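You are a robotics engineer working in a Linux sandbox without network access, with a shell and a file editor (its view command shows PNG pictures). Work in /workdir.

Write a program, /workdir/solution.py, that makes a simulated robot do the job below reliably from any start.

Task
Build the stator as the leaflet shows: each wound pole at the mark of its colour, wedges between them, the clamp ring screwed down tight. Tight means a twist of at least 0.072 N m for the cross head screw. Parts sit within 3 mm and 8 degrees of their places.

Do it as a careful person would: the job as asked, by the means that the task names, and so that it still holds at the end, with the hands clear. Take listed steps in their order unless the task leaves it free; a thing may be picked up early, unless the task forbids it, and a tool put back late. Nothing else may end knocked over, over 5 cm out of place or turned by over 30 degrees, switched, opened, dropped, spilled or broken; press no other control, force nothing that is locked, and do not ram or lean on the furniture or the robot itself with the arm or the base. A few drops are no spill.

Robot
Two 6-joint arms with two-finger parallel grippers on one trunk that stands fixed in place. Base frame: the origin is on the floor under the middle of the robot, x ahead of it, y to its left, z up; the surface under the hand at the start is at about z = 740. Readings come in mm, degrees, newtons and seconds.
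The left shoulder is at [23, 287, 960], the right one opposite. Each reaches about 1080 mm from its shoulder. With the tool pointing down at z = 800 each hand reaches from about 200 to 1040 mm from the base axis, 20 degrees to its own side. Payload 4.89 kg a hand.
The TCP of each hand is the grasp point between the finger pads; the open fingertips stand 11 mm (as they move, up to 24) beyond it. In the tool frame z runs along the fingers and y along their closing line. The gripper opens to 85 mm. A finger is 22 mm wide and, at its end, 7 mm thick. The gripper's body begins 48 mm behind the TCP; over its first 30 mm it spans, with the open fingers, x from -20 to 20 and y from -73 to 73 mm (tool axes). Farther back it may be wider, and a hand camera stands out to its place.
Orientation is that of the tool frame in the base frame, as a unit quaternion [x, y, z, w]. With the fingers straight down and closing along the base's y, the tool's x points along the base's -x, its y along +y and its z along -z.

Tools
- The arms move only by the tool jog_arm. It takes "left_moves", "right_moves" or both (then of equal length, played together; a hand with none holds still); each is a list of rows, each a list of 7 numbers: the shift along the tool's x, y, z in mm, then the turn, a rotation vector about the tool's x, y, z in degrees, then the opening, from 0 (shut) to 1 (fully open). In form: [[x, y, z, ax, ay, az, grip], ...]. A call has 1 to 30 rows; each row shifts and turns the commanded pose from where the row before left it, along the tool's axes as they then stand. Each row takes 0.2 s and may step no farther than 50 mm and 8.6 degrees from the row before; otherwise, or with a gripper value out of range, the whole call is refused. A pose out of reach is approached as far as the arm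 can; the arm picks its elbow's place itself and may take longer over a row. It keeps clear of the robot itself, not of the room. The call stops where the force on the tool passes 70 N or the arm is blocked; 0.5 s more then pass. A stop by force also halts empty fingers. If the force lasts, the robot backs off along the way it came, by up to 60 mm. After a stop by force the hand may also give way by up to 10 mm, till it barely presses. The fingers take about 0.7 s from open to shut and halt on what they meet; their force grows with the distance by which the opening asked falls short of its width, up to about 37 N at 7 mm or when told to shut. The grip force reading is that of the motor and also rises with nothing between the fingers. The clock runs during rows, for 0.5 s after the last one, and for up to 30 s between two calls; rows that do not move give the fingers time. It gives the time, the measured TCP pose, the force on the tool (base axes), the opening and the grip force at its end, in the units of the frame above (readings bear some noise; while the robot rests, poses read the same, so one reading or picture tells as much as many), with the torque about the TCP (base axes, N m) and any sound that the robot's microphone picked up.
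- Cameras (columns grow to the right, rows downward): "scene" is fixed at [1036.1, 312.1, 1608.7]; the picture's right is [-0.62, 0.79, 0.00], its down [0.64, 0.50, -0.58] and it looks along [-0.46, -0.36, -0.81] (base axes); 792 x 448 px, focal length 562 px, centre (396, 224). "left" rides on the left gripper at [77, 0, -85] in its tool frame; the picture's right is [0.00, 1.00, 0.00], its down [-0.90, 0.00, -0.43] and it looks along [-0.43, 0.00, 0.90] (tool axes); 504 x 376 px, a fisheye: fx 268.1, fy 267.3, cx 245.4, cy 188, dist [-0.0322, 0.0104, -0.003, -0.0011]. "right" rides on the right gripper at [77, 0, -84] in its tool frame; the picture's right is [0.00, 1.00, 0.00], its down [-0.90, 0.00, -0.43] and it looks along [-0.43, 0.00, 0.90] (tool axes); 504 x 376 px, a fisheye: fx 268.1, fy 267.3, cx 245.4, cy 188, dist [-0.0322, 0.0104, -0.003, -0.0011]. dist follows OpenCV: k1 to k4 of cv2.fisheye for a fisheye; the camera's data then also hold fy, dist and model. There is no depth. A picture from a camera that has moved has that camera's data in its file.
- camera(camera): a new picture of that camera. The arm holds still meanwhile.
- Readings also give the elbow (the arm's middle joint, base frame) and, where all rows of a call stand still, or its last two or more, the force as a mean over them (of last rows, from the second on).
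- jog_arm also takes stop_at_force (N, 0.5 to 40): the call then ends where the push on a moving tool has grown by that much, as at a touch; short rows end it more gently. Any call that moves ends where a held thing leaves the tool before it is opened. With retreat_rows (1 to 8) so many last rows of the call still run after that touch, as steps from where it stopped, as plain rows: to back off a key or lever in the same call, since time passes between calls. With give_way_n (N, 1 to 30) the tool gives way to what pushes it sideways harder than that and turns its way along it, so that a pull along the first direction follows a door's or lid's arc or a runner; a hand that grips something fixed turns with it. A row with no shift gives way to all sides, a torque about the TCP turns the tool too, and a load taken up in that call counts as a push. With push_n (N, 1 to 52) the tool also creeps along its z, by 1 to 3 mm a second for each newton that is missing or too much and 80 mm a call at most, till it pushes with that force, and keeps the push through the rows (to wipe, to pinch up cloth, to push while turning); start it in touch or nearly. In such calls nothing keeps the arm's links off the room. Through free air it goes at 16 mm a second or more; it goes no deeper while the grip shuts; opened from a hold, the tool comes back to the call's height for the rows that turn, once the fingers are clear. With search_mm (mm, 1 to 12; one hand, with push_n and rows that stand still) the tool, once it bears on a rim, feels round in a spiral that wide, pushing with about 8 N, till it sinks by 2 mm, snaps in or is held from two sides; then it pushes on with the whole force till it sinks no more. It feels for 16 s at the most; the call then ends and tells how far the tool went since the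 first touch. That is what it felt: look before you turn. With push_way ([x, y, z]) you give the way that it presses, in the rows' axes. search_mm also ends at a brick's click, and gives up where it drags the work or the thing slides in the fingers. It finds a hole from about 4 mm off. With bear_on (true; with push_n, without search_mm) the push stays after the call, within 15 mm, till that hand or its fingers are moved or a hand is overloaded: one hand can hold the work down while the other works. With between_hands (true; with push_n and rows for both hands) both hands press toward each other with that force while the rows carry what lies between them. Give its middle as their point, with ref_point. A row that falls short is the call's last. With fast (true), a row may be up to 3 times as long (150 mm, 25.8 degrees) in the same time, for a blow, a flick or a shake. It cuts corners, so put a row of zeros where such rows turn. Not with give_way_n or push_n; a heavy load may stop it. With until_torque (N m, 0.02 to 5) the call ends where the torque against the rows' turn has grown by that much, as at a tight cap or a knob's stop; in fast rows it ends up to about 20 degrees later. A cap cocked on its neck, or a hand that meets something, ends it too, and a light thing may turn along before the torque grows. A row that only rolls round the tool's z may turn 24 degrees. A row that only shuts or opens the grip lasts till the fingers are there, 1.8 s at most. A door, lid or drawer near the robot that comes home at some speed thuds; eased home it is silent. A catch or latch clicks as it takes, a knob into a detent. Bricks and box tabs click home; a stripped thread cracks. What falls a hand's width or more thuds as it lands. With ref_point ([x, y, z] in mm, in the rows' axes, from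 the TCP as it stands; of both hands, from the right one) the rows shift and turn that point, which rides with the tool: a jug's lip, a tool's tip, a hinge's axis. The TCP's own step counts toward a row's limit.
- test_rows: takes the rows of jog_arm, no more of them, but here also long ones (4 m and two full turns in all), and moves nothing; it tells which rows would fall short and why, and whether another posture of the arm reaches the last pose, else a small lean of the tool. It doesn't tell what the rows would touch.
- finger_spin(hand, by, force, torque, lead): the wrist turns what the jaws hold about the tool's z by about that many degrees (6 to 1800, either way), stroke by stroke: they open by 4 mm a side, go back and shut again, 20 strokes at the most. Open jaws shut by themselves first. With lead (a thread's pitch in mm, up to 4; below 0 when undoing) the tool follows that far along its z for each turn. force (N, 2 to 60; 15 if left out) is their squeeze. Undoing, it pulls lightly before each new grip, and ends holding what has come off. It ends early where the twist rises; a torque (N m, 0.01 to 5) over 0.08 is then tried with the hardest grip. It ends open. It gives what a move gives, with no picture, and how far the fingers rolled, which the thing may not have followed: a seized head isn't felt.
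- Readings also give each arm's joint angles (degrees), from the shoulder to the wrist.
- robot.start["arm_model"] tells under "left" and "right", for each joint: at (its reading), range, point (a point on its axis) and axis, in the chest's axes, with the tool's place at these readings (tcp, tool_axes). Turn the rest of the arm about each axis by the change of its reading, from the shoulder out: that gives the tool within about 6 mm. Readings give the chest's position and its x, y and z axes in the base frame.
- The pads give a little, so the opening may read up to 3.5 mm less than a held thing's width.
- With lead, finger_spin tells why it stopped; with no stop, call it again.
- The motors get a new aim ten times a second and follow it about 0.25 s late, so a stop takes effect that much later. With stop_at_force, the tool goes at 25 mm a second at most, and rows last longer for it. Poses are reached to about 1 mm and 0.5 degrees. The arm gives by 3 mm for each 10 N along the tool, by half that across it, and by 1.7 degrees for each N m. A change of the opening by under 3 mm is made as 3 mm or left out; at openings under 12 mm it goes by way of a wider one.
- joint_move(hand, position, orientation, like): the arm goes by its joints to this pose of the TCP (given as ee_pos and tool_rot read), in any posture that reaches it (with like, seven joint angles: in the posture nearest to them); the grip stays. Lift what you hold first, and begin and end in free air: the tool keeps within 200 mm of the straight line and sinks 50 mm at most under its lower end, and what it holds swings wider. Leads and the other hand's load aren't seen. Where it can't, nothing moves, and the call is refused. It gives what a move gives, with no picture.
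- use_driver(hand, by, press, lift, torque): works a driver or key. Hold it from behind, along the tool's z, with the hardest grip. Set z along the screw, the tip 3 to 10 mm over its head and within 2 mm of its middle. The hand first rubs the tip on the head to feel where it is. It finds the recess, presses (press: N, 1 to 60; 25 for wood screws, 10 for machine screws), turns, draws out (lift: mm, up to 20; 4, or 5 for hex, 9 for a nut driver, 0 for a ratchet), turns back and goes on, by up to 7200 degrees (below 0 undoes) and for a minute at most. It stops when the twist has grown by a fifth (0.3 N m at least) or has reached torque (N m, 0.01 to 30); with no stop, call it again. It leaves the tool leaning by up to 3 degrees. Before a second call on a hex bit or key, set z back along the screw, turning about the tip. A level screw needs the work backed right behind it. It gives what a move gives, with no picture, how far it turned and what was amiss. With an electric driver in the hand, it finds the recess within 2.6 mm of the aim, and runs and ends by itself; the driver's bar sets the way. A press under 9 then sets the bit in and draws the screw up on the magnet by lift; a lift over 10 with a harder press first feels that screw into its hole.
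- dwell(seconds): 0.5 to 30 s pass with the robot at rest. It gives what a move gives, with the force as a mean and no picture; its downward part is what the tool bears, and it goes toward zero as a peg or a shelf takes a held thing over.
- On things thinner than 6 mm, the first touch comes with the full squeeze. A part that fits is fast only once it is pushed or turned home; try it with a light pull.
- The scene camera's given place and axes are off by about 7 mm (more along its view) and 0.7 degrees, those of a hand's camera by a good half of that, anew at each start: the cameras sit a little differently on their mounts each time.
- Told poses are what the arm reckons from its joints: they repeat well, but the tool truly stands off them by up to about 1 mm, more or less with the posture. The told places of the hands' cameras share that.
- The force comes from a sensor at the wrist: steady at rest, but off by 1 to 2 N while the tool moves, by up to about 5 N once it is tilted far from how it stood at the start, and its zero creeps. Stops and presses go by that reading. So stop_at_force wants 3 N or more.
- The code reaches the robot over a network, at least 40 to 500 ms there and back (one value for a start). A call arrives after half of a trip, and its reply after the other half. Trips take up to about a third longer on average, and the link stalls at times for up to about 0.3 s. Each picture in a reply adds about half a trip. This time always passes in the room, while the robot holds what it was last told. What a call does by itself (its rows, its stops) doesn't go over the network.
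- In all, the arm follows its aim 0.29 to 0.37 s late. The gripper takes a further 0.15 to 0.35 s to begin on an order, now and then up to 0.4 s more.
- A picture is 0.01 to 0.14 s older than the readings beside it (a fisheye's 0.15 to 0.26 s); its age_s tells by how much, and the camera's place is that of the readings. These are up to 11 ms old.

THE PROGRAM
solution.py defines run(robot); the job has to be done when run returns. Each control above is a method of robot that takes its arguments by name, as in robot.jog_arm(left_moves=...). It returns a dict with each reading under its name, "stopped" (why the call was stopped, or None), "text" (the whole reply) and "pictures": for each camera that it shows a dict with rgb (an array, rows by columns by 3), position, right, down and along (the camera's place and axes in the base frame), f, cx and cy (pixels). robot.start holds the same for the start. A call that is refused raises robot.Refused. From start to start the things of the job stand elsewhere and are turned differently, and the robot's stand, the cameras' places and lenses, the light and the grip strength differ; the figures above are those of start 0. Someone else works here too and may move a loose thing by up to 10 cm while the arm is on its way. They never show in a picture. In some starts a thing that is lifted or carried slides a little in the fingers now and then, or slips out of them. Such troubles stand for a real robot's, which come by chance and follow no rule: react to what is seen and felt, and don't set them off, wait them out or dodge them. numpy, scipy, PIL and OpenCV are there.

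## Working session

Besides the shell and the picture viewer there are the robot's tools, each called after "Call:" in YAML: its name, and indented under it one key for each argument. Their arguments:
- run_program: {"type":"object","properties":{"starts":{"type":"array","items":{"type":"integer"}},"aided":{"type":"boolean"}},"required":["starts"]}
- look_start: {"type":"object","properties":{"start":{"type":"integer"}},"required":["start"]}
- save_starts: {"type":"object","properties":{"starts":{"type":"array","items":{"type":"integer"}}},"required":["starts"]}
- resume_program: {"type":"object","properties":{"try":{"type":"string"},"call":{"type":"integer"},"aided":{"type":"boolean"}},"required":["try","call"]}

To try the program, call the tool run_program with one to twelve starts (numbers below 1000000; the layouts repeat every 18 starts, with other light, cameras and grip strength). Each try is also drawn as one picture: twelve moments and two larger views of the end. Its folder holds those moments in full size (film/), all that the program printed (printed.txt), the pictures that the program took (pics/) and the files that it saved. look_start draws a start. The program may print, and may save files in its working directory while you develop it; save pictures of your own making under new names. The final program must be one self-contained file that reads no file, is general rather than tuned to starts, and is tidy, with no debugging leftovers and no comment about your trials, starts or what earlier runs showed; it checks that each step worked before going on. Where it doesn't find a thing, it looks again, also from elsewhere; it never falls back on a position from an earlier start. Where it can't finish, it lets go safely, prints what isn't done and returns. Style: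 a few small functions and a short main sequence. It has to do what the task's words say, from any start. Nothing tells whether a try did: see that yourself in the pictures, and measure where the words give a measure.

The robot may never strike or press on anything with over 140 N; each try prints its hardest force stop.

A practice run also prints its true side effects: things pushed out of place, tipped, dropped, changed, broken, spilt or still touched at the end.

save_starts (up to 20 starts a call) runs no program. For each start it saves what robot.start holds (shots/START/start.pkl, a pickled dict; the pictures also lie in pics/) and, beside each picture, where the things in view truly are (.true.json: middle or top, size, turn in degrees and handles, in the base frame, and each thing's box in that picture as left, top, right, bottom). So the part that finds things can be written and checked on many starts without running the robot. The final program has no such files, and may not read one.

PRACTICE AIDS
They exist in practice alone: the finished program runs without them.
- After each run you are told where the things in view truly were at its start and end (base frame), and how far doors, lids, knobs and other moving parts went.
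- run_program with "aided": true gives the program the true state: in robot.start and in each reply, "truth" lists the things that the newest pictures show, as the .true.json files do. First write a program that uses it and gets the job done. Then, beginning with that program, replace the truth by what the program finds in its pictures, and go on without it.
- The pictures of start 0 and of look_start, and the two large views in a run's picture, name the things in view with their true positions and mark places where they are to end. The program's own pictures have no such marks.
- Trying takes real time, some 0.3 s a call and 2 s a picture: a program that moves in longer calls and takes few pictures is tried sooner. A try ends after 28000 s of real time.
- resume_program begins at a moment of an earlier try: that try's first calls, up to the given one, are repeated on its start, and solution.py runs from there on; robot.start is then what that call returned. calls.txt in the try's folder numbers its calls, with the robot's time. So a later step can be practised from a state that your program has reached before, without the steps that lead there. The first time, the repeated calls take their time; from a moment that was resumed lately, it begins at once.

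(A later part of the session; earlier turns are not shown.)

```bash
cd /workdir; cat dev/src/60*
```

```text
# ------------------------------------------------------------------ the bench

def best_views(shape, T, views, count=2):
    """The nearest views that show most of a thing."""
    points = apply(T, shape.edges[::4, :3])
    shown = [(view.shows(points).mean(), view) for view in views]
    most = max(share for share, _ in shown)
    views = [view for share, view in shown if share >= 0.75 * most]
    return sorted(views, key=lambda view: norm(place(view.camera) - place(T)))[:count]


def fits_lying(thing, views, lift=0):
    """For each way that a thing may lie, its best pose near its place, so much over the table, and the rating."""
    span, spot = min(20, thing.looks.edges[:, 2].max() * 0.6), np.r_[thing.middle[:2], TABLE + lift]
    return [fit(thing.looks, moved(rest, spot), views, (span, span, 0, 0, 0, 180)) for rest in thing.kind.rests]


def locate(guess, views):
    """The pose and rating of a thing near a guess; on the table, where it does not plainly stand, it may lie."""
    fits = [fit(guess.looks, guess.pose, views, (10, 10, 0, 0, 0, guess.kind.turn))]
    if guess.fell or fits[0][1] < 0.42 and not guess.kind.stands:
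        fits += [(T, score - 0.08) for T, score in fits_lying(guess, views)]
    return best_of(fits)


def locate_fallen(guess, views):
    """The pose and rating of a thing that may have fallen: it may lie on something low, or lean on it."""
    kind, fallen = guess.kind, Thing(guess.kind, pose(np.r_[guess.middle[:2], TABLE]))
    shape, level = fallen.looks, []
    for lift in (0, 8, 16):
        level += fits_lying(fallen, views, lift)
    for lift in {0, 8, kind.stands}:
        level.append(fit(shape, moved(fallen.pose, lift * UP), views, (15, 15, 0, 0, 0, kind.turn)))
    starts = [T for T, _ in sorted(level, key=lambda result: -result[1])[:4]]
    starts += [T @ pose(2 * shape.middle(np.eye(4)), roll=180) for T in starts if kind.rests]
    leaning = [fit(shape, T, views, (4, 4, 8, 24, 24, 5), pose(shape.middle(T), heading(T[:3, 2]))) for T in starts]
    return best_of(level + [(T, score - 0.05) for T, score in leaning if apply(T, shape.points)[:, 2].min() > TABLE - 3])


class Bench:
    """The arms, and what is known of the things before them."""

    def __init__(self, robot):
        self.arms = [Arm(robot, "left"), Arm(robot, "right")]
        self.jig, self.driver, self.stand, self.chart = None, None, None, None
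        self.fixed, self.loose, self.holders = [], [], []
        self.blanks = []  # places that were tried, and where nothing should be left
        self.surveys, self.tight = 0, 0  # how often the table was looked over, and how many screws are tight

    def relief(self, but=None):
        """What stands in a hand's way; the holders are low, and count only for a thing that lies."""
        holders = self.holders if but and but.lies else []
        return Relief([thing for thing in self.fixed + self.loose + holders if thing is not but])

    def park(self, arm):
        goal = moved(pointing(0), (350, -400 * arm.side, 1150))
        if norm(place(arm.pose) - place(goal)) > 20:
            arm.travel(goal, self.relief())

    def call(self, arm):
        """Gets the other arm out of this one's way."""
        for other in self.arms:
            if other is not arm and gap(place(other.pose), other.base) > 320:
                self.park(other)

    def survey(self):
        """Pictures of the whole table from above, each time from somewhat other places."""
        views, (dx, dy) = [], ((0, 0), (-50, 70), (20, -70))[self.surveys % 3]
        self.surveys += 1
        for arm in self.arms:
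            if self.jig is not None:
                self.call(arm)
            arm.fingers(0)
            for x, tilt in ((850, 15), (700, 0), (480, 0)):
                goal = moved(pointing(0, tilt), (x + dx, -(170 + dy) * arm.side, 1080))
                if arm.reaches(goal):
                    arm.travel(goal, self.relief())
                    views.append(arm.look())
            arm.gains = white_balance([view for view in views if view.arm is arm])
            self.park(arm)
        return views

    def missing(self, kind):
        return kind.count - sum(thing.kind is kind for thing in self.fixed)

    def tries(self, thing):
        """How often a hand has been at the thing's place before."""
        return sum(gap(thing.middle, blank) < 15 for blank in self.blanks)

    def sightings(self, kind, chart, astray=False):
        """The things of a kind that a chart shows round the jig, the likeliest first."""
        offsets = abs((chart.grid - self.jig[:2, 3]) @ self.jig[:2, :2])
        radii, found, things = norm(offsets, axis=-1), [], []
        searches = [(kind.signs, kind.stands, offsets.max(-1) > 92, 0)]
        if astray and kind.strays:
            searches.append((kind.strays, 0, radii > BORE, 0.1))
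        for signs, height, within, doubt in searches:
            for point, strength in chart.peaks(signs, kind.count + 3, 16 if kind is SCREW else 26, within & (radii < WORK)):
                thing = Thing(kind, pose(point + height * UP))
                thing.pose, score = locate(thing, best_views(kind.shape, thing.pose, chart.views))
                if score > kind.faint and gap(thing.middle, place(self.jig)) > BORE:
                    rank = score + 0.15 * strength - doubt - 0.1 * self.tries(thing) - gap(point, place(self.jig)) / 4000
                    found.append((rank, thing))
        for _, thing in sorted(found, key=lambda entry: -entry[0]):
            if all(gap(thing.middle, other.middle) > 15 for other in things):
                things.append(thing)
        return things

    def examine(self, thing):
        """Looks at a thing from all round to find how it lies; tells whether it is there."""
        arm = min(self.arms, key=lambda arm: gap(arm.base, thing.middle))
        views = self.views_round(arm, thing.middle, 70 if thing.kind is SCREW else 120)
        T, score = locate_fallen(thing, views) if views else (None, 0)
        if score > thing.kind.sure and gap(thing.kind.shape.middle(T), place(self.jig)) > BORE:
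            thing.pose = T
            return True
        self.blanks.append(thing.middle)
        return False

    def confirmed(self, kind, astray):
        """The sightings of a kind that hold good; what has fallen, or strayed, is examined first."""
        known, things = [thing.middle for thing in (*self.loose, self.driver) if not thing.fell], []
        for thing in self.sightings(kind, self.chart, astray):
            strayed = astray and (self.tries(thing) or all(gap(spot, thing.middle) > 8 for spot in known))
            if not (strayed or thing.fell) or self.examine(thing):
                if all(gap(thing.middle, other.middle) > 10 for other in things):
                    things.append(thing)
                    yield thing

    def take_stock(self, views, astray=None):
        """Finds all that is not yet built in; things of the kind that is astray are also sought where they fell."""
        self.chart = Chart(views)
        self.loose = [thing for kind in PARTS for thing in islice(self.confirmed(kind, kind is astray), self.missing(kind))]
        self.driver.pose = next(self.confirmed(DRIVER, DRIVER is astray), self.driver).pose

    def find_fixtures(self, views):
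        """Finds the jig, the driver and the leaflet, which stands behind the jig; tells whether it did."""
        chart = Chart(views)
        fits = [fit(JIG.shape, pose(point), best_views(JIG.shape, pose(point), views, 1), (20, 20, 0, 0, 0, 180))
                for point, _ in chart.peaks(JIG.signs, 2, 80)]
        jig, score = best_of(fits)
        if score < JIG.sure:
            return False
        self.jig = calibrate(views, jig)
        drivers = self.sightings(DRIVER, chart)
        if not drivers:
            return False
        leaflet = self.jig @ pose((0, -220, 0))
        near = best_views(LEAFLET.shape, leaflet, views, 3)
        for spans, grain in (((150, 150, 0, 0, 0, 20), 5), ((20, 20, 0, 0, 0, 4), 1)):
            leaflet = fit(LEAFLET.shape, leaflet, near, spans, grain=grain)[0]
        self.driver, self.stand = drivers[0], Thing(STAND, pose(np.r_[place(drivers[0].pose)[:2], TABLE]))
        self.fixed = [Thing(JIG, self.jig), Thing(FENCE, self.jig), Thing(LEAFLET, leaflet), self.driver, self.stand]
        return True

    def views_round(self, arm, centre, distance=120):
        """Pictures of a point with the hand turned three ways."""
        self.call(arm)
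        arm.fingers(0)
        relief, outward, views = self.relief(), heading(centre - arm.base), []
        for roll in (-110, 0, 110):
            goals = [pose(centre, outward, -tilt) @ pointing(roll + more) @ pose((-35, 0, -distance - back))
                     for back in (0, 50) for tilt in (0, 10, 20, 30) for more in (0, 25, -25)]
            goals = [T for T in goals if arm.reaches(T, 5) and arm.clearance(T, relief, 0) > 30]
            if goals:
                arm.travel(goals[0], relief)
                views.append(arm.look())
        return views

    def explore(self):
        views = self.survey()
        while not self.find_fixtures(views):
            if self.surveys == 3:
                raise Failure("the jig or the driver was not found")
            views = self.survey()
        for arm in self.arms:
            views += self.views_round(arm, apply(self.jig, RIM * UP))
        self.jig = self.fixed[0].pose = calibrate(views, self.jig)
        self.blanks = [apply(self.jig, (x, y, 0)) for x in (-82, 82) for y in (-82, 82)]  # the jig's own bolts
        self.take_stock(views)
        self.holders = [Thing(HOLDERS[thing.kind], moved(self.jig, (place(thing.pose) - place(self.jig)) * (1, 1, 0)))
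                        for thing in self.loose if thing.kind in HOLDERS]


def calibrate(views, jig):
    """Works out how the cameras sit on the hands from their views of the jig; gives the jig's pose."""
    arms = sorted({view.arm for view in views}, key=lambda arm: arm.name)
    marks = JIG.shape.edges[::6, :3]
    for spans in ((12, 12, 12, 0, 0, 0), (3, 3, 3, 0, 0, 2)):
        sights = []
        for view in views:
            shown = view.shows(apply(jig, marks))
            T, score = fit(JIG.shape, jig, [view], spans) if shown.mean() > 0.7 else (None, 0)
            if score > JIG.sure:
                sights.append((view, marks[shown], view.pixels(marks[shown], T)))

        def errors(x):
            for arm, mount in zip(arms, x[3:].reshape(-1, 6)):
                arm.mount = nudges(mount)
            T = nudged(jig, (x[0], x[1], 0, 0, 0, x[2]))
            misses = [(view.pixels(points, T) - pixels).ravel() / 3 for view, points, pixels in sights]
            return np.concatenate(misses + [x[3:] / np.tile([4, 4, 6, 0.4, 0.4, 0.4], len(arms))])

        x = least_squares(errors, np.zeros(3 + 6 * len(arms)), loss="soft_l1").x
        errors(x)
        jig = nudged(jig, (x[0], x[1], 0, 0, 0, x[2]))
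    return jig


Plan = namedtuple("Plan", "arm grasp goal")


def plans(bench, thing, goals, descent, relief):
    """The ways to take a thing to one of the goals with one grasp, the best first."""
    kind, options = thing.kind, []
    takes = thing.pose @ [grasp.before for grasp in kind.grasps]
    puts = np.array(goals)[None] @ np.array([grasp.after for grasp in kind.grasps])[:, None]
    for arm in bench.arms:
        fits = arm.reaches(takes, 3) & arm.reaches(moved(takes, 25 * UP), 3)
        fits = fits[:, None] & arm.reaches(puts, 3) & arm.reaches(moved(puts, descent.entry * UP), 3)
        now, take, put = (arm.posture(T)[0] for T in (arm.pose, takes, puts))
        turning = abs(take[:, 5] - now[5])[:, None] + abs(put[..., 5] - take[:, None, 5])
        costs = np.array([grasp.cost for grasp in kind.grasps])[:, None] + turning / 40 + (
            put[..., 1] + take[:, None, 1]) / 100 + 3 * (now[2] > 1100)
        options += [(costs[g, s], Plan(arm, kind.grasps[g], goals[s])) for g, s in zip(*np.nonzero(fits))]
    blocked = set()
    for _, plan in sorted(options, key=lambda option: option[0]):
        put, key = moved(plan.goal @ plan.grasp.after, descent.drop * UP), (plan.arm, id(plan.grasp))
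        if key in blocked or not can_take(plan, thing, relief):
            blocked.add(key)
        elif plan.arm.clearance(put, relief, plan.grasp.width + kind.slack) > -0.5:
            yield plan


def can_take(plan, thing, relief):
    way = [backed(thing.pose @ plan.grasp.before, distance) for distance in (0, 25, 50)]
    opening = plan.grasp.width + thing.kind.play
    return all(plan.arm.reaches(T, -1) and plan.arm.clearance(T, relief, opening) > 0.5 for T in way)


def turns(spot, rest=np.eye(4)):
    return [pose(np.r_[spot[:2], TABLE], yaw) @ rest for yaw in range(0, 360, 30)]


def free_stops(bench, thing, rest):
    """For each place round the jig, the roomiest and nearest first, the poses that the thing has room for."""
    others = KDTree(np.vstack([t.points[:, :2] for t in bench.fixed + bench.loose + bench.holders if t is not thing]))
    bare, roomy = bench.chart.bareness(20), bench.chart.bareness(60)
    spots = [apply(bench.jig, polar(radius, a)) for radius in range(140, 300, 30) for a in range(0, 360, 15)]
    for spot in sorted(spots, key=lambda spot: min(gap(spot, arm.base) for arm in bench.arms) - 800 * roomy(spot)):
        stops = [Thing(thing.kind, T) for T in turns(spot, rest)]
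        stops = [stop for stop in stops if bare(stop.points) > 0.8 and others.query(stop.points[::5, :2])[0].min() > 28]
        if stops:
            yield stops


def detour(bench, thing, relief, suits, rest=np.eye(4)):
    """A plan that sets the thing down on the table, in a pose that suits what is to follow."""
    for stops in islice(free_stops(bench, thing, rest), 20):
        goals = [stop.pose for stop in stops if suits(stop)]
        for plan in plans(bench, thing, goals, SET_DOWN, relief) if goals else ():
            return plan
    return None


def lay_anew(bench, thing, relief, suits):
    """A plan that lays a fallen thing on the bare table so that it suits, or else just nearer to the robot."""
    rests = sorted(thing.kind.rests, key=lambda rest: -rest[2, :3] @ thing.pose[2, :3])[:3]
    ways = (detour(bench, thing, relief, test, rest) for test in (suits, bool) for rest in rests)
    return next(filter(None, ways), None)


def choose_plan(bench, thing, seats):
    """A plan that takes the thing to a seat, or else stands it or turns it on the table so that one will."""
    relief = bench.relief(but=thing)

    def to_seat(thing, most):
        plan = next(plans(bench, thing, seats, thing.kind.descent, relief), None)
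        return plan if plan and plan.grasp.cost <= most else None

    def to_stand(thing):
        return next(plans(bench, thing, turns(place(thing.pose)), SET_DOWN, relief), None)

    plan = to_seat(thing, 32) or detour(bench, thing, relief, lambda stop: to_seat(stop, 20)) or to_seat(thing, np.inf)
    return plan or (lay_anew(bench, thing, relief, to_stand) if thing.lies else None)


def next_move(bench, kind, seats):
    """A part of this kind that a hand can take, or else a neighbour in its way, and how to plan for it."""
    wanted = [thing for thing in bench.loose if thing.kind is kind]
    if not wanted:
        raise Failure(f"a {kind.name} was not found")
    for thing in wanted:
        if choose_plan(bench, thing, seats):
            return thing, lambda: choose_plan(bench, thing, seats)
    spot = wanted[0].middle
    bench.blanks.append(spot)
    for thing in sorted(bench.loose, key=lambda other: gap(place(other.pose), spot)):
        def aside():
            return detour(bench, thing, bench.relief(but=thing), lambda stop: gap(place(stop.pose), spot) > 130)

        if thing.kind not in (kind, WEDGE, SCREW) and gap(place(thing.pose), spot) < 120 and aside():
            return thing, aside
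    raise Failure(f"no hand can take the {kind.name} where it is needed")
```

```bash
cd /workdir; cat dev/src/70* dev/src/80* dev/src/90*
```

```text
# ------------------------------------------------------------------ putting parts in

def approach(bench, thing, choose):
    """Brings a hand before the thing and finds its exact pose; gives the plan chosen from there."""
    kind, viewer = thing.kind, None
    for _ in range(4):
        plan = choose()
        if plan is None:
            raise Failure(f"no hand can take the {kind.name} where it is needed")
        arm, before = plan.arm, backed(thing.pose @ plan.grasp.before, 50)
        way = step_between(arm.pose, before)
        if arm is viewer and norm(way[:3]) < 20 and norm(way[3:]) < 20:
            return plan
        bench.call(arm)
        arm.fingers(plan.grasp.width + kind.play)
        arm.travel(before, bench.relief())
        viewer = arm
        spans = (3, 3, 0, 0, 0, 3) if thing.lies else (15, 15, 0, 0, 0, kind.turn)
        T, score = fit(thing.looks, thing.pose, [arm.look()], spans)
        if score < kind.sure:
            bench.blanks.append(thing.middle)
            raise Failure(f"the {kind.name} is not where it was")
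        thing.pose = T
    return plan


def take(thing, plan):
    """Grips the thing and lifts it clear of where it stood."""
    arm, grasp, goal = plan.arm, plan.grasp, thing.pose @ plan.grasp.before
    arm.fingers(grasp.width + thing.kind.play)
    arm.line(backed(goal, 25))
    touched = arm.line(goal, 3, stop_at_force=5)
    if not touched:
        arm.settle(goal)
        if thing.lies and thing.kind in HOLDERS:  # a thin part is taken with the fingertips on the ground
            arm.lower(6, 1)
    if not touched or thing.lies and norm(place(arm.pose) - place(goal)) < 5:
        arm.fingers(0)
        if max(grasp.width - 5, 0.7 * grasp.width) < arm.width < grasp.width + 3:
            arm.thing, arm.held = thing, nudges(step_between(arm.pose, goal) * (1, 0, 1, 0, 1, 0)) @ inv(grasp.after)
            thing.pose = goal @ inv(grasp.after)
            arm.line(moved(arm.pose, (80 if thing.kind is DRIVER else 25) * UP), 10)
            return
    arm.fingers(grasp.width + thing.kind.play)
    arm.line(backed(arm.pose, 50))
    raise Failure(f"the fingers did not get round the {thing.kind.name}")


def see_held(arm):
    """Looks how the thing sits in the fingers; gives the view."""
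    view, expected, kind = arm.look(), arm.pose @ arm.held, arm.thing.kind
    pads = pose(apply(arm.pose, (0, 0, finger_length(arm.width) - 6)), heading(arm.pose[:, 1]) - 90)
    if kind is DRIVER:
        shape, near, lead = DRIVER_MARKS, (1, 0.5, 1, 3, 1, 0), 0.005
    else:
        shape, near, lead = kind.shape, (1.5, 1.5, 0, 0, 0, 0), 0.04
    T, best = fit(shape, expected, [view], near, pads)
    centred = nudged(expected, step_between(pads, T @ inv(expected) @ pads) * (0, 1, 0, 1, 0, 0), pads)
    for spans in kind.slides:
        slid, score = fit(shape, centred, [view], spans, pads)
        if score > best + lead:
            T, best = slid, score
    arm.held = inv(arm.pose) @ T
    return view


def seeming_shift(bench, view):
    """How far off the jig stands by this hand's reckoning; the ring, once it is on, stands for it."""
    mark = next((thing for thing in bench.fixed if thing.kind is RING), bench.fixed[0])
    T, score = fit(mark.kind.shape, mark.pose, [view], (2.5, 2.5, 0, 0, 0, 0))
    shift = place(T) - place(mark.pose)
    return shift if score > 0.42 and norm(shift) < 3.5 else np.zeros(3)


def set_in(bench, arm, goal, descent):
    """Lowers the held thing into its place, trying round about where it catches, and lets go."""
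    kind = arm.thing.kind
    arm.travel(moved(goal, descent.entry * UP) @ inv(arm.held), bench.relief(but=arm.thing))
    for offset in [0 * UP] * 2 + [polar(radius, a) for radius in (1.5, 3) for a in (0, 180, 120, 300, 240, 60)]:
        view = see_held(arm)
        shift = seeming_shift(bench, view) if gap(place(goal), place(bench.jig)) < 90 else 0
        put = moved(goal, offset + shift) @ inv(arm.held)
        arm.line(moved(put, (descent.bite + 4) * UP))
        arm.settle(moved(put, (descent.bite + 4) * UP))
        arm.lower(descent.bite + 4 - (descent.drop or -3))
        for _ in range(descent.feels):
            if arm.pose[2, 3] - put[2, 3] > descent.caught:
                arm.feel_down()
        if arm.pose[2, 3] - put[2, 3] <= descent.caught:
            arm.thing.pose = goal
            return release(arm)
        arm.line(moved(arm.pose, (put[2, 3] + descent.entry - arm.pose[2, 3]) * UP), 10)
    raise Failure(f"the {kind.name} does not go in")


def release(arm):
    arm.fingers(arm.width + arm.thing.kind.slack)
    arm.line(moved(arm.pose, 25 * UP))
    arm.line(backed(arm.pose, 25))


def set_down(bench, plan):
    """Sets the held thing on the table, and looks how it has come to rest unless it stands there firmly."""
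    thing = plan.arm.thing
    set_in(bench, plan.arm, plan.goal, SET_DOWN)
    if thing.fell and not bench.examine(thing):
        raise Failure(f"the {thing.kind.name} did not stay where it was put")


def put_back(bench, arm):
    thing = arm.thing
    set_in(bench, arm, thing.pose, SET_DOWN if thing.fell else DRIVER.descent if thing.kind is DRIVER else PUT_BACK)


def press_home(arm, thing):
    """Feels for the thing's top with the shut fingers, and presses it down if it stands too high."""
    arm.fingers(0)
    hand = apply(arm.pose, hand_points(0))
    tip = hand[hand[:, 2] < hand[:, 2].min() + 1].mean(0)
    on_top = moved(arm.pose, min(apply(thing.pose, thing.kind.tops) - tip, key=norm))
    arm.line(moved(on_top, 22 * UP))
    for force in (4, 12, 25):
        arm.lower(arm.pose[2, 3] - on_top[2, 3] + 6, force=force)
        height = arm.pose[2, 3] - on_top[2, 3]
        if height < 2.5:
            break
    arm.line(moved(on_top, 30 * UP))
    if abs(height) > 3:
        raise Failure(f"the {thing.kind.name} does not sit in its place")


def bring(bench, seats, kind):
    """Takes a part to one of the seats, which is then struck off, or to a better place on the table."""
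    thing, choose = next_move(bench, kind, sum(seats, []))
    plan = approach(bench, thing, choose)
    bench.blanks.append(thing.middle)
    others = [seat for seat in seats if all(T is not plan.goal for T in seat)]
    take(thing, plan)
    if len(others) == len(seats):
        return set_down(bench, plan)
    set_in(bench, plan.arm, plan.goal, kind.descent)
    press_home(plan.arm, thing)
    seats[:] = others
    bench.loose.remove(thing)
    bench.fixed.append(thing)


def take_breath(bench, kind):
    """Empties the hands and looks over the table anew."""
    for arm in bench.arms:
        if arm.thing:
            put_back(bench, arm)
    bench.take_stock(bench.survey(), kind)


def persist(bench, kind, step, done):
    """Repeats a step with things of a kind till all is done, and looks again after each failure."""
    failed = False
    for _ in range(4 * kind.count + 20):
        try:
            if failed:
                take_breath(bench, kind)
            if done():
                return
            step()
            failed = False
        except Failure as failure:
            print(f"Looking again: {failure}.")
            failed = True
    raise Failure("too many tries failed")


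def install(bench, kind, seats):
    """Fills all the seats with parts of a kind; each seat is a list of like poses in the jig."""
    seats = [[bench.jig @ T for T in seat] for seat in seats]
    persist(bench, kind, lambda: bring(bench, seats, kind), lambda: not seats)


# ------------------------------------------------------------------ screwing

HEAD, EAR = 63.0, 53.0  # heights in the jig: a loose screw's head and the ring's ears
FREE_RUN = 1950  # how far a screw turns at least before it comes down on the ring
GRIP = DRIVER.grasps[0].after
Stroke = namedtuple("Stroke", "axis first turn")


@dataclass
class Screw:
    head: np.ndarray
    turned: float = 0.0
    holds: int = 0  # how many strokes in a row it has withstood


def driver_at(tip, axis, yaw):
    return moved(axis @ pose(yaw=yaw), tip)


def best_stroke(arm, head, relief):
    """The lean, first yaw and turn of the longest stroke that the arm can make on a screw."""
    outward = heading(head - arm.base)
    yaws, strokes = np.arange(-200, 201, 5), []
    for lean in (0, 2, 4, 6, 8):
        axis = pose(yaw=outward, pitch=-lean)
        tools = [driver_at(head - 5 * UP, axis, yaw) @ GRIP for yaw in yaws]
        free = [arm.reaches(T, 2) and arm.reaches(moved(T, 20 * UP), -3) and arm.clearance(T, relief, 32) > 5 for T in tools]
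        for turn in (195, 105):
            firsts = [yaws[k] for k in range(turn // 5, len(free)) if all(free[k - turn // 5:k + 1])]
            if firsts:
                strokes.append((Stroke(axis, firsts[len(firsts) // 2], turn), turn - 20 * lean))
    return best_of(strokes)[0]


def driver_plan(bench, heads):
    """The nearest arm that reaches all the screws with the driver, and how it takes the driver."""
    driver, relief = bench.driver, bench.relief(but=bench.driver)
    for arm in sorted(bench.arms, key=lambda arm: gap(arm.base, place(driver.pose))):
        takes = [plan for plan in (Plan(arm, grasp, driver.pose) for grasp in DRIVER.grasps)
                 if can_take(plan, driver, relief) and arm.reaches(moved(driver.pose @ plan.grasp.before, 90 * UP), 3)]
        if takes and all(best_stroke(arm, head, relief) for head in heads):
            return min(takes, key=lambda plan: np.abs(arm.posture(driver.pose @ plan.grasp.before)[0][4:]).sum())
    return None


def tip_of(arm):
    return place(arm.pose @ arm.held)


def set_tip(arm, head, stroke):
    """Lowers the driver onto a screw's head; tells whether it stands on it."""
    over = head + 3 * UP
    arm.line(driver_at(over, stroke.axis, stroke.first) @ inv(arm.held))
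    for _ in range(4):
        if gap(over, tip_of(arm)) > 0.6:
            arm.line(moved(arm.pose, over - tip_of(arm)))
    return arm.lower(tip_of(arm)[2] - TABLE - EAR + 4, 1.0, 3) and tip_of(arm)[2] > TABLE + EAR + 0.5


def turn_screw(arm, head, stroke, careful):
    """One stroke, which also rights the driver in the fingers; tells whether the screw held against it."""
    count, tip = int(np.ceil(stroke.turn / 8.15)), np.r_[head[:2], tip_of(arm)[2]]
    grip = apply(inv(arm.held), (0, 0, 6))
    askew = step_between(arm.held, inv(GRIP))[3:] * (1, 1, 0)
    helds = [arm.held @ pose(grip) @ nudges(np.r_[0, 0, 0, askew * k / count]) @ pose(-grip) for k in range(count + 1)]
    twists, size = [arm.read("torque")[2]], 2 if careful else count
    for first in range(0, count, size):
        tip[2], last = tip_of(arm)[2], min(first + size, count)
        poses = [driver_at(tip, stroke.axis, stroke.first - stroke.turn * k / count) @ inv(helds[k]) for k in range(first + 1, last + 1)]
        stopped = arm.play(poses, push_n=10, push_way=(-arm.held[:3, 2]).tolist(), until_torque=0.5)
        arm.held = helds[last]
        twists.append(arm.read("torque")[2])
        if stopped or careful and twists[-1] - min(twists[-3:]) > 0.25:
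            arm.line(arm.pose @ arm.held @ pose(yaw=8) @ inv(arm.held))
            return True
    return False


def swing_back(arm, head, stroke):
    """Lifts the tip off the screw and turns back to where a stroke begins."""
    arm.line(moved(arm.pose, (head[2] + 16 - tip_of(arm)[2]) * UP))
    behind = (stroke.first - heading((inv(stroke.axis) @ arm.pose @ arm.held)[:, 0]) + 60) % 360 - 60
    yaws = stroke.first - np.linspace(behind, 0, int(abs(behind) / 8) + 2)[1:]
    arm.play([driver_at(head + 12 * UP, stroke.axis, yaw) @ inv(arm.held) for yaw in yaws])


def sits_well(arm):
    """Whether the driver's handle still lies near the middle of the pads."""
    across, _, height = apply(inv(arm.held), (0, 0, 6))
    return abs(across) < 10 and 160 < height < 186


def drive_screw(bench, arm, screw):
    """Turns a screw, stroke by stroke, till it has twice held against the driver or that needs a new grip."""
    relief, misses = bench.relief(but=arm.thing), 0
    stroke = best_stroke(arm, screw.head, relief)
    arm.travel(driver_at(screw.head + 16 * UP, stroke.axis, stroke.first) @ inv(arm.held), relief)
    head = screw.head + seeming_shift(bench, see_held(arm))
    while screw.holds < 2 and sits_well(arm):
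        if screw.turned > 3 * FREE_RUN or misses > 4:
            raise Failure("a screw does not get tight")
        if set_tip(arm, head, stroke):
            held = turn_screw(arm, head, stroke, screw.holds or screw.turned + stroke.turn > FREE_RUN)
            screw.holds, screw.turned, misses = screw.holds + 1 if held else 0, screw.turned + stroke.turn - 15, 0
        else:
            misses += 1
        swing_back(arm, head, stroke)
        see_held(arm)


def pick_up_driver(bench):
    """Puts the fallen driver into its stand, or turns it on the table so that a hand can."""
    driver, relief = bench.driver, bench.relief(but=bench.driver)
    seats = turns(place(bench.stand.pose), pose(DRIVER.stands * UP))

    def to_stand(thing):
        return next(plans(bench, thing, seats, DRIVER.descent, relief), None)

    plan = approach(bench, driver, lambda: to_stand(driver) or lay_anew(bench, driver, relief, to_stand))
    take(driver, plan)
    driver.pose = plan.goal
    if driver.lies:
        return set_down(bench, plan)
    put_back(bench, plan.arm)


def find_stand(bench, view):
    """Finds the stand by itself, as the driver may lean in it."""
    guess = pose(np.r_[place(bench.driver.pose)[:2], TABLE])
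    T, score = fit(STAND.shape, guess, [view], (15, 15, 0, 0, 0, 0))
    if bench.driver.lies or score < STAND.sure:
        raise Failure("the driver is not in its stand")
    bench.stand.pose = T


def use_driver(bench, screws):
    """Takes the driver from its stand, works on the screws while it sits well, and puts it back."""
    driver = bench.driver
    if driver.lies:
        return pick_up_driver(bench)
    plan = approach(bench, driver, lambda: driver_plan(bench, [screw.head for screw in screws]))
    arm = plan.arm
    find_stand(bench, arm.look())
    take(driver, plan)
    driver.pose[:2, 3] = place(bench.stand.pose)[:2]
    see_held(arm)
    if not sits_well(arm):
        raise Failure("the driver sits badly in the fingers")
    while screws and sits_well(arm):
        drive_screw(bench, arm, screws[0])
        if screws[0].holds == 2:
            bench.tight += 1
            screws.pop(0)
    put_back(bench, arm)


def tighten_screws(bench):
    screws = [Screw(apply(bench.jig, polar(LUG_RADIUS, a, HEAD))) for a in LUG_ANGLES]
    persist(bench, DRIVER, lambda: use_driver(bench, screws), lambda: not screws and not bench.driver.lies)


# ------------------------------------------------------------------ the job

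def undone(bench):
    """What is still to be done, in words."""
    jobs = [f"{kind.name} ({bench.missing(kind)} to put in)" for kind in PARTS if bench.missing(kind)]
    if bench.tight < SCREW.count:
        jobs.append(f"screw ({SCREW.count - bench.tight} to tighten)")
    return ", ".join(jobs) or "putting the driver back"


def retire(bench, arm):
    """Sets down whatever the hand still holds, and draws the arm back."""
    try:
        if arm.thing:
            arm.lower(arm.pose[2, 3] - TABLE)
            release(arm)
        bench.park(arm)
    except Failure as failure:
        print(f"The {arm.name} arm stays where it is: {failure}.")


def run(robot):
    bench = Bench(robot)
    try:
        bench.explore()
        for kind, seats in steps():
            install(bench, kind, seats)
        tighten_screws(bench)
        print("The stator is built and its screws are tight.")
    except Failure as failure:
        print(f"Stopped, as {failure}. Not done: {undone(bench)}.")
    for arm in bench.arms:
        retire(bench, arm)
```

```bash
cd /workdir; cat dev/build.sh; cat dev/debug.py; cat /tmp/w/mk4.sh; cat /tmp/w/exp4*.py | head -120; cat dev/sum.sh; cat /tmp/e6.py
```

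```text
#!/bin/bash
# build.sh [final | STATEFILE [EXPERIMENT]]
cd /workdir/dev
cat src/*.py > /workdir/solution.py
if [ "$1" != final ]; then
  if [ -n "$1" ]; then sed "s#^_RESUME = None#_RESUME = '$(realpath /workdir/runs/$1)'#" debug.py >> /workdir/solution.py; else cat debug.py >> /workdir/solution.py; fi
  [ -n "$2" ] && cat "$2" >> /workdir/solution.py
fi
python3 -c "import sys; sys.path.insert(0,'/workdir'); sys.dont_write_bytecode=True; import solution; print('ok')"


# ================================================================== DEBUG
import pickle as _pk, sys as _sys, os as _os, traceback as _tb
_D = dict(shots=0, calls=0, t=0, truth=None)
def _r(x, n=1): return np.round(np.asarray(x, float), n).tolist()
def _who(depth=2):
    f = _sys._getframe(depth); names = []
    while f and len(names) < 2:
        n = f.f_code.co_name
        if not n.startswith(('_', '<')) and n not in ('play', 'line'): names.append(n)
        f = f.f_back
    return '/'.join(names[::-1])
def _log(*a):
    with open('log.txt', 'a') as f: print(f"[{_D['calls']} {_D['t']:.0f}s]", *a, file=f)
def _watch(r, n):
    arm = _D.get('arms', {}).get(n); T = pose(r[n + '_ee_pos']); T[:3, :3] = Rotation.from_quat(r[n + '_tool_rot']).as_matrix()
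    if arm is None or arm.thing is None or not r.get('truth') or arm.opening: _D['held'] = None; return
    k = arm.thing.kind; L = [t for t in r['truth'] if k.name.split()[-1] in t['name'] and k.name.split()[0] in t['name']]
    h = _D.get('held'); c = apply(arm.held, (k.shape.points.min(0) + k.shape.points.max(0)) / 2) if h is None else h[0]
    if not L: return
    t = min(L, key=lambda t: norm(apply(inv(T), t['centre']) - c)); d = apply(inv(T), t['centre']) - c
    if h is None:
        if norm(d) < 25: _D['held'] = (c + d, t['tilt'])
    elif k is not DRIVER and (2.5 < norm(d) < 25 or r[n + '_gripper_width'] < 3):
        _log('SLID', k.name, _who(3), 'tool', _r(d), 'base', _r(T[:3, :3] @ d), 'tilt', h[1], '->', t['tilt'], 'at', t['centre'], 'w', r[n + '_gripper_width']); _D['held'] = (c + d, t['tilt'])
_ainit = Arm.__init__
def _ainit2(s, robot, name): _ainit(s, robot, name); _D.setdefault('arms', {})[name] = s
Arm.__init__ = _ainit2
_see = see_held
def see_held(arm):
    old = arm.held; v = _see(arm); d = step_between(old, arm.held)
    if arm.thing.kind is DRIVER: _log('TIP', _r(place(arm.held)), 'axis', _r(step_between(inv(GRIP), arm.held)[3:5]), 'pad', _r(apply(inv(arm.held), (0, 0, 6))))
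    elif abs(d[2]) > 2 or norm(d[3:]) > 2.5: _log('NOTE seen slid', arm.thing.kind.name, _r(d))
    return v
_turn = turn_screw
def turn_screw(arm, head, stroke, careful):
    a = tip_of(arm); r = _turn(arm, head, stroke, careful)
    t = min([t for t in _D['truth'] or [] if 'screw' in t['name']], key=lambda t: gap(t['centre'], head), default=None)
    _log('STROKE', 'tip', _r(a - head), '->', _r(tip_of(arm) - head), 'held' if r else '', t and gap(t['centre'], head) < 9 and (t['yaw'], t['foot_top_z'], _r(np.array(t['centre'][:2]) - head[:2])))
    return r
class _Robot:
    def __init__(s, robot): s.robot = robot; s.start = robot.start; s.Refused = robot.Refused
    def __getattr__(s, name):
        def call(**kw):
            r = getattr(s.robot, name)(**kw); _D['calls'] += 1; _D['t'] = r.get('time', _D['t'])
            if r.get('truth'): _D['truth'] = r['truth']
            if name != 'camera':
                n = 'left' if 'left_moves' in kw else 'right'; rows = kw.get(n + '_moves', [])
                opts = {k: v for k, v in kw.items() if k in ('push_n', 'search_mm', 'stop_at_force', 'until_torque')}
                extra = {k: v for k, v in r.items() if not k.startswith(('left', 'right', 'chest', 'text', 'time', 'truth', 'pictures', 'stopped', 'arm_model', 'stops so'))}
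                with open('moves.pk', 'ab') as f: _pk.dump(dict(who=_who(), name=name, kw=kw, call=_D['calls'], r={k: v for k, v in r.items() if k not in ('pictures', 'arm_model')}), f)
                _watch(r, n)
                _log('  mv', _who(), n[0], len(rows), opts or '', r[n + '_ee_pos'], 'F', r[n + '_contact_force'], 'Mz', r[n + '_torque'][2], 'w', r[n + '_gripper_width'], (r['stopped'] or '')[:110], extra or '')
            else: _D['pic'] = r['pictures'][kw['camera']]
            return r
        return call
_look = Arm.look
def _look2(self):
    v = _look(self); v.n = _D['shots']; _D['shots'] += 1
    p = dict(_D['pic']); p.update(tag=_who(), hand=self.name, T=self.pose, width=self.width, truth=_D['truth'], mount=self.mount, n=v.n, call=_D['calls'])
    with open('shots.pk', 'ab') as f: _pk.dump(p, f)
    return v
Arm.look = _look2
_fit = fit
def _true_near(T, shape):
    c = apply(T, (shape.points.min(0) + shape.points.max(0)) / 2)
    L = [t for t in _D['truth'] or [] if norm(np.array(t['centre']) - c) < 22]
    t = min(L, key=lambda t: norm(np.array(t['centre']) - c), default=None)
    return '' if t is None else f"| true {t['name'][:9]} d{_r(np.array(t['centre']) - c)} yaw {t['yaw']} tilt {t['tilt']} z {t['foot_top_z']}"
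def fit(shape, T, views, spans, pivot=None, grain=1.0):
    R, s = _fit(shape, T, views, spans, pivot, grain); who = _who()
    if 'calibrate' not in who:
        P = pose(place(T)) if pivot is None else pivot
        d = step_between(np.eye(4), inv(P) @ R @ inv(T) @ P); s0 = rating([v.scorer(shape, T) for v in views], T[None])[0]
        name = next((k.name for k in (*PARTS, JIG, DRIVER, LEAFLET, STAND) if k.shape is shape), 'driver' if shape is DRIVER_MARKS else 'fscrew' if shape is FALLEN_SCREW else '')
        if not ('locate' in who or 'lying' in who) or s > 0.3 and 'fallen' not in who: _log('FIT', who, name, 'pic', [v.n for v in views], f'{s0:.2f}->{s:.2f}', 'd', _r(d), 'at', _r(place(R)), round(float(np.degrees(np.arctan2(R[1, 0], R[0, 0])))), _true_near(R, shape) if 'sightings' not in who else '')
        if 'sightings' not in who:
          with open('fits.pk', 'ab') as f: _pk.dump(dict(who=who, name=name, pics=[v.n for v in views], T=T, R=R, s=s, s0=s0, spans=spans, pivot=pivot, edges=shape.edges, spots=shape.spots, boxes=shape.boxes, mount=views[0].arm.mount), f)
    return R, s
_calibrate = calibrate
def calibrate(views, jig):
    jig = _calibrate(views, jig)
    _log('CAL', _r(place(jig)), _r(np.degrees(np.arctan2(jig[1, 0], jig[0, 0])), 2), {a.name: _r(step_between(np.eye(4), a.mount), 2) + _r(a.gains, 2) for a in {v.arm for v in views}})
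    return jig
_lf = locate_fallen
def locate_fallen(guess, views):
    import time; t0 = time.process_time(); T, s = _lf(guess, views); sh = guess.kind.shape
    _log('FALLEN', guess.kind.name, 'pics', [v.n for v in views], 'guess', _r(guess.middle, 0), f'{s:.2f}', _r(sh.middle(T)), 'head', _r(heading(T[:3, 2]), 0), 'tilt', _r(np.degrees(np.arccos(np.clip(T[2, 2], -1, 1))), 0), _true_near(T, sh), f'{time.process_time() - t0:.0f}s')
    return T, s
_choose = choose_plan
def choose_plan(bench, thing, seats):
    p = _choose(bench, thing, seats)
    _log('PLAN', thing.kind.name, _r(place(thing.pose), 0), p and (p.arm.name, p.grasp.cost, _r(place(p.goal), 0), _r(p.arm.posture(thing.pose @ p.grasp.before)[0], 0)))
    return p
_finit = Failure.__init__
def _finit2(s, *a): _finit(s, *a); _log('FAILURE', *a)
Failure.__init__ = _finit2
_KINDS = {k.name: k for k in (*PARTS, JIG, DRIVER, LEAFLET, STAND, FENCE)}
def _checkpoint(bench, tag):
    st = dict(jig=bench.jig, fixed=[(t.kind.name, t.pose) for t in bench.fixed], loose=[(t.kind.name, t.pose) for t in bench.loose], layers={h: bench.chart.layer(h) for h in (0, 12)},
              arms=[(a.mount, a.opening) for a in bench.arms], gains=[a.gains for a in bench.arms], blanks=bench.blanks, holders=[(t.kind is HOLDERS[WEDGE], t.pose) for t in bench.holders], surveys=bench.surveys, D={k: _D[k] for k in ('calls', 'shots')})
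    _pk.dump(st, open(f"state{_D['calls']}.pkl", 'wb')); _log('STATE', tag)
_bring = bring
def bring(bench, seats, kind):
    _checkpoint(bench, kind.name); return _bring(bench, seats, kind)
_press = press_home
def press_home(arm, thing):
    _press(arm, thing); c = thing.kind.shape.middle(thing.pose)
    t = min([t for t in _D['truth'] or [] if thing.kind.name.split()[-1] in t['name']], key=lambda t: norm(t['centre'] - c), default=None)
    _log('SEAT', thing.kind.name, t and norm(t['centre'] - c) < 20 and (_r(t['centre'] - c), t['tilt'], t['foot_top_z']))
_tighten = tighten_screws
def tighten_screws(bench):
    _checkpoint(bench, 'driver')
    if not _os.path.exists('/workdir/dev/NODRIVER'): return _tighten(bench)
_RESUME = None
if _RESUME:
    def _explore(bench):
        st = _pk.load(open(_RESUME, 'rb')); bench.jig = st['jig']; bench.surveys = st['surveys']; _D.update(st['D'])
        bench.fixed, bench.loose = ([Thing(_KINDS[n], T) for n, T in st[k]] for k in ('fixed', 'loose'))
        bench.driver = [t for t in bench.fixed if t.kind is DRIVER][0]; bench.chart = Chart([]); bench.chart.layers = {12: st['layers'][0], **st['layers']}
        if not any(t.kind is STAND for t in bench.fixed): bench.fixed.append(Thing(STAND, moved(bench.driver.pose, -6 * UP)))
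        if not any(t.kind is FENCE for t in bench.fixed): bench.fixed.append(Thing(FENCE, bench.jig))
        bench.stand = [t for t in bench.fixed if t.kind is STAND][0]
        for a, (m, o) in zip(bench.arms, st['arms']): a.mount, a.opening = m, o
        for a, g in zip(bench.arms, st.get("gains", [])): a.gains = g
        bench.blanks = st.get("blanks", []); bench.holders = [Thing(HOLDERS[WEDGE if w else SCREW], T) for w, T in st.get("holders", [])]
    Bench.explore = _explore
    _install = install
    def install(bench, kind, seats):
        seats = [s for s in seats if not any(t.kind is kind and norm(place(t.pose) - place(bench.jig @ s[0])) < 5 for t in bench.fixed)]
        if seats: _install(bench, kind, seats)
_run = run
def run(robot):
    try: _run(_Robot(robot))
    except Exception: _log(_tb.format_exc()); raise
    import resource; _log('END', resource.getrusage(0).ru_maxrss // 1024, 'MB')
#!/bin/bash
# mk4.sh SEED TODO POWER
sed "s/SEED/$1/; s/TODO/$2/; s/POWER/$3/" /tmp/w/exp4.py > /tmp/w/exp4b.py
# drops lifts on purpose, between the place of picking and the jig's edge
_rng = np.random.default_rng(int(abs(hash(SEED)) % 1000))
_todo = dict(TODO)
def _drop(bench, arm):
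    thing = arm.thing; kind = thing.kind; here = place(thing.pose)
    way = unit((place(bench.jig) - here) * (1, 1, 0)); far = max(gap(here, place(bench.jig)) - (150 if kind in (RING, DRIVER) else 125 if kind is DISC else 100), 0)
    d = far * _rng.uniform(0, 1) ** POWER; v = _rng.uniform(3, 20) if d > 10 else 1
    at = moved(arm.pose, way * max(d - 2.5 * v, 0) + _rng.uniform(15, 60) * UP + (45 * UP if kind is WEDGE else 0) * (d > 25))
    try: arm.travel(at, bench.relief(but=thing))
    except Failure as f:
        if arm.thing is None: raise
    arm.thing = None; arm.opening = arm.width + 20
    arm.line(moved(arm.pose, 3.9 * v * way), v)
    arm.play([arm.pose] * 5); arm.line(moved(arm.pose, 40 * UP)); arm.look()
    t = min([t for t in _D['truth'] if kind.name.split()[-1] in t['name'] and kind.name.split()[0] in t['name']], key=lambda t: gap(t['centre'], here + way * d), default=None)
    _log('EXP drop', kind.name, _r(here + way * d, 0), t and (t['centre'], t['yaw'], t['tilt']))
    raise Failure('dropped on purpose')
_take = take; _B = []
def take(thing, plan):
    fresh = not thing.lies and not _B[0].tries(thing) > 1 and not getattr(thing, 'been', 0); thing.been = 1
    _take(thing, plan)
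    if fresh and _todo.get(thing.kind.name, 0) and _D.get('since', 1):
        _todo[thing.kind.name] -= 1; _D['since'] = 0; _drop(_B[0], plan.arm)
_press2 = press_home
def press_home(arm, thing): _press2(arm, thing); _D['since'] = 1
_install2 = install
def install(bench, kind, seats):
    _B[:] = [bench]; _D['since'] = 1
    try: _install2(bench, kind, seats)
    except Failure as f: _log('EXP gave up', kind.name, f)
_persist = persist
def persist(bench, kind, step, done):
    n = [0, len(bench.fixed)]
    class Enough(Exception): pass
    def step2():
        n[:] = [n[0] + 1, n[1]] if n[1] == len(bench.fixed) else [0, len(bench.fixed)]
        if n[0] > 9: raise Enough()
        step()
    try: _persist(bench, kind, step2, done)
    except Enough: raise Failure('enough')
def tighten_screws(bench): pass
# drops lifts on purpose, between the place of picking and the jig's edge
_rng = np.random.default_rng(int(abs(hash(1)) % 1000))
_todo = dict({'disc':1,'red pole':1,'yellow pole':1,'blue pole':1,'wedge':3,'clamp ring':1,'screw':2})
def _drop(bench, arm):
    thing = arm.thing; kind = thing.kind; here = place(thing.pose)
    way = unit((place(bench.jig) - here) * (1, 1, 0)); far = max(gap(here, place(bench.jig)) - (150 if kind in (RING, DRIVER) else 125 if kind is DISC else 100), 0)
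    d = far * _rng.uniform(0, 1) ** 1; v = _rng.uniform(3, 20) if d > 10 else 1
    at = moved(arm.pose, way * max(d - 2.5 * v, 0) + _rng.uniform(15, 60) * UP + (45 * UP if kind is WEDGE else 0) * (d > 25))
    try: arm.travel(at, bench.relief(but=thing))
    except Failure as f:
        if arm.thing is None: raise
    arm.thing = None; arm.opening = arm.width + 20
    arm.line(moved(arm.pose, 3.9 * v * way), v)
    arm.play([arm.pose] * 5); arm.line(moved(arm.pose, 40 * UP)); arm.look()
    t = min([t for t in _D['truth'] if kind.name.split()[-1] in t['name'] and kind.name.split()[0] in t['name']], key=lambda t: gap(t['centre'], here + way * d), default=None)
    _log('EXP drop', kind.name, _r(here + way * d, 0), t and (t['centre'], t['yaw'], t['tilt']))
    raise Failure('dropped on purpose')
_take = take; _B = []
def take(thing, plan):
    fresh = not thing.lies and not _B[0].tries(thing) > 1 and not getattr(thing, 'been', 0); thing.been = 1
    _take(thing, plan)
    if fresh and _todo.get(thing.kind.name, 0) and _D.get('since', 1):
        _todo[thing.kind.name] -= 1; _D['since'] = 0; _drop(_B[0], plan.arm)
_press2 = press_home
def press_home(arm, thing): _press2(arm, thing); _D['since'] = 1
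_install2 = install
def install(bench, kind, seats):
    _B[:] = [bench]; _D['since'] = 1
    try: _install2(bench, kind, seats)
    except Failure as f: _log('EXP gave up', kind.name, f)
_persist = persist
def persist(bench, kind, step, done):
    n = [0, len(bench.fixed)]
    class Enough(Exception): pass
    def step2():
        n[:] = [n[0] + 1, n[1]] if n[1] == len(bench.fixed) else [0, len(bench.fixed)]
        if n[0] > 9: raise Enough()
        step()
    try: _persist(bench, kind, step2, done)
    except Enough: raise Failure('enough')
def tighten_screws(bench): pass
#!/bin/bash
for d in /workdir/runs/$1*; do echo "== $(basename $d)"; grep -E 'SLID|FAILURE|END|Traceback|Error|NOTE' $d/log.txt | cut -c1-330; done
import sys,glob,re; sys.path.insert(0,'/workdir/dev')
import numpy as np,collections
res=collections.defaultdict(list)
for d in sorted(sum([glob.glob('/workdir/runs/'+p+'*') for p in sys.argv[1:]],[])):
    kind=None; seq=[]; goal=None
    for l in open(d+'/log.txt'):
        if 'STATE' in l: kind=l.split()[-1]; seq=[]
        m=re.search(r'PLAN .*\(\'(\w+)\', ([\d.]+), \[([\d., -]+)\]',l)
        if m: goal=np.array(eval(m.group(3))); cost=m.group(2)
        m=re.search(r'mv (lower/jog|set_in/lower) . \d+ \{.*?\} \[([\d., -]+)\]',l)
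        if m and seq is not None and 'w 0.0' not in l: seq.append(np.array(eval(m.group(2))))
        if ('release' in l or 'FAILURE' in l) and seq and kind!='driver':
            if goal is not None and goal[2]>745: res[kind].append((d[-11:],cost,seq,'FAIL' in l))
            seq=[]
for k,v in res.items():
    print(k,len(v),sorted(collections.Counter(len(s[2]) for s in v).items()))
    for d,c,s,f in v:
        if len(s)>2: print('   ',d,'cost',c,'FAIL' if f else '',' '.join(f'({x[0]-s[0][0]:.1f},{x[1]-s[0][1]:.1f},{x[2]:.0f})' for x in s))
```

```bash
cd /workdir; dev/build.sh; ls dev/NODRIVER 2>/dev/null; python3 -c "
for s in (5000,5001,5009,5010,5012,5013): print(s, s%18)"
```

```text
ok
5000 14
5001 15
5009 5
5010 6
5012 8
5013 9
```

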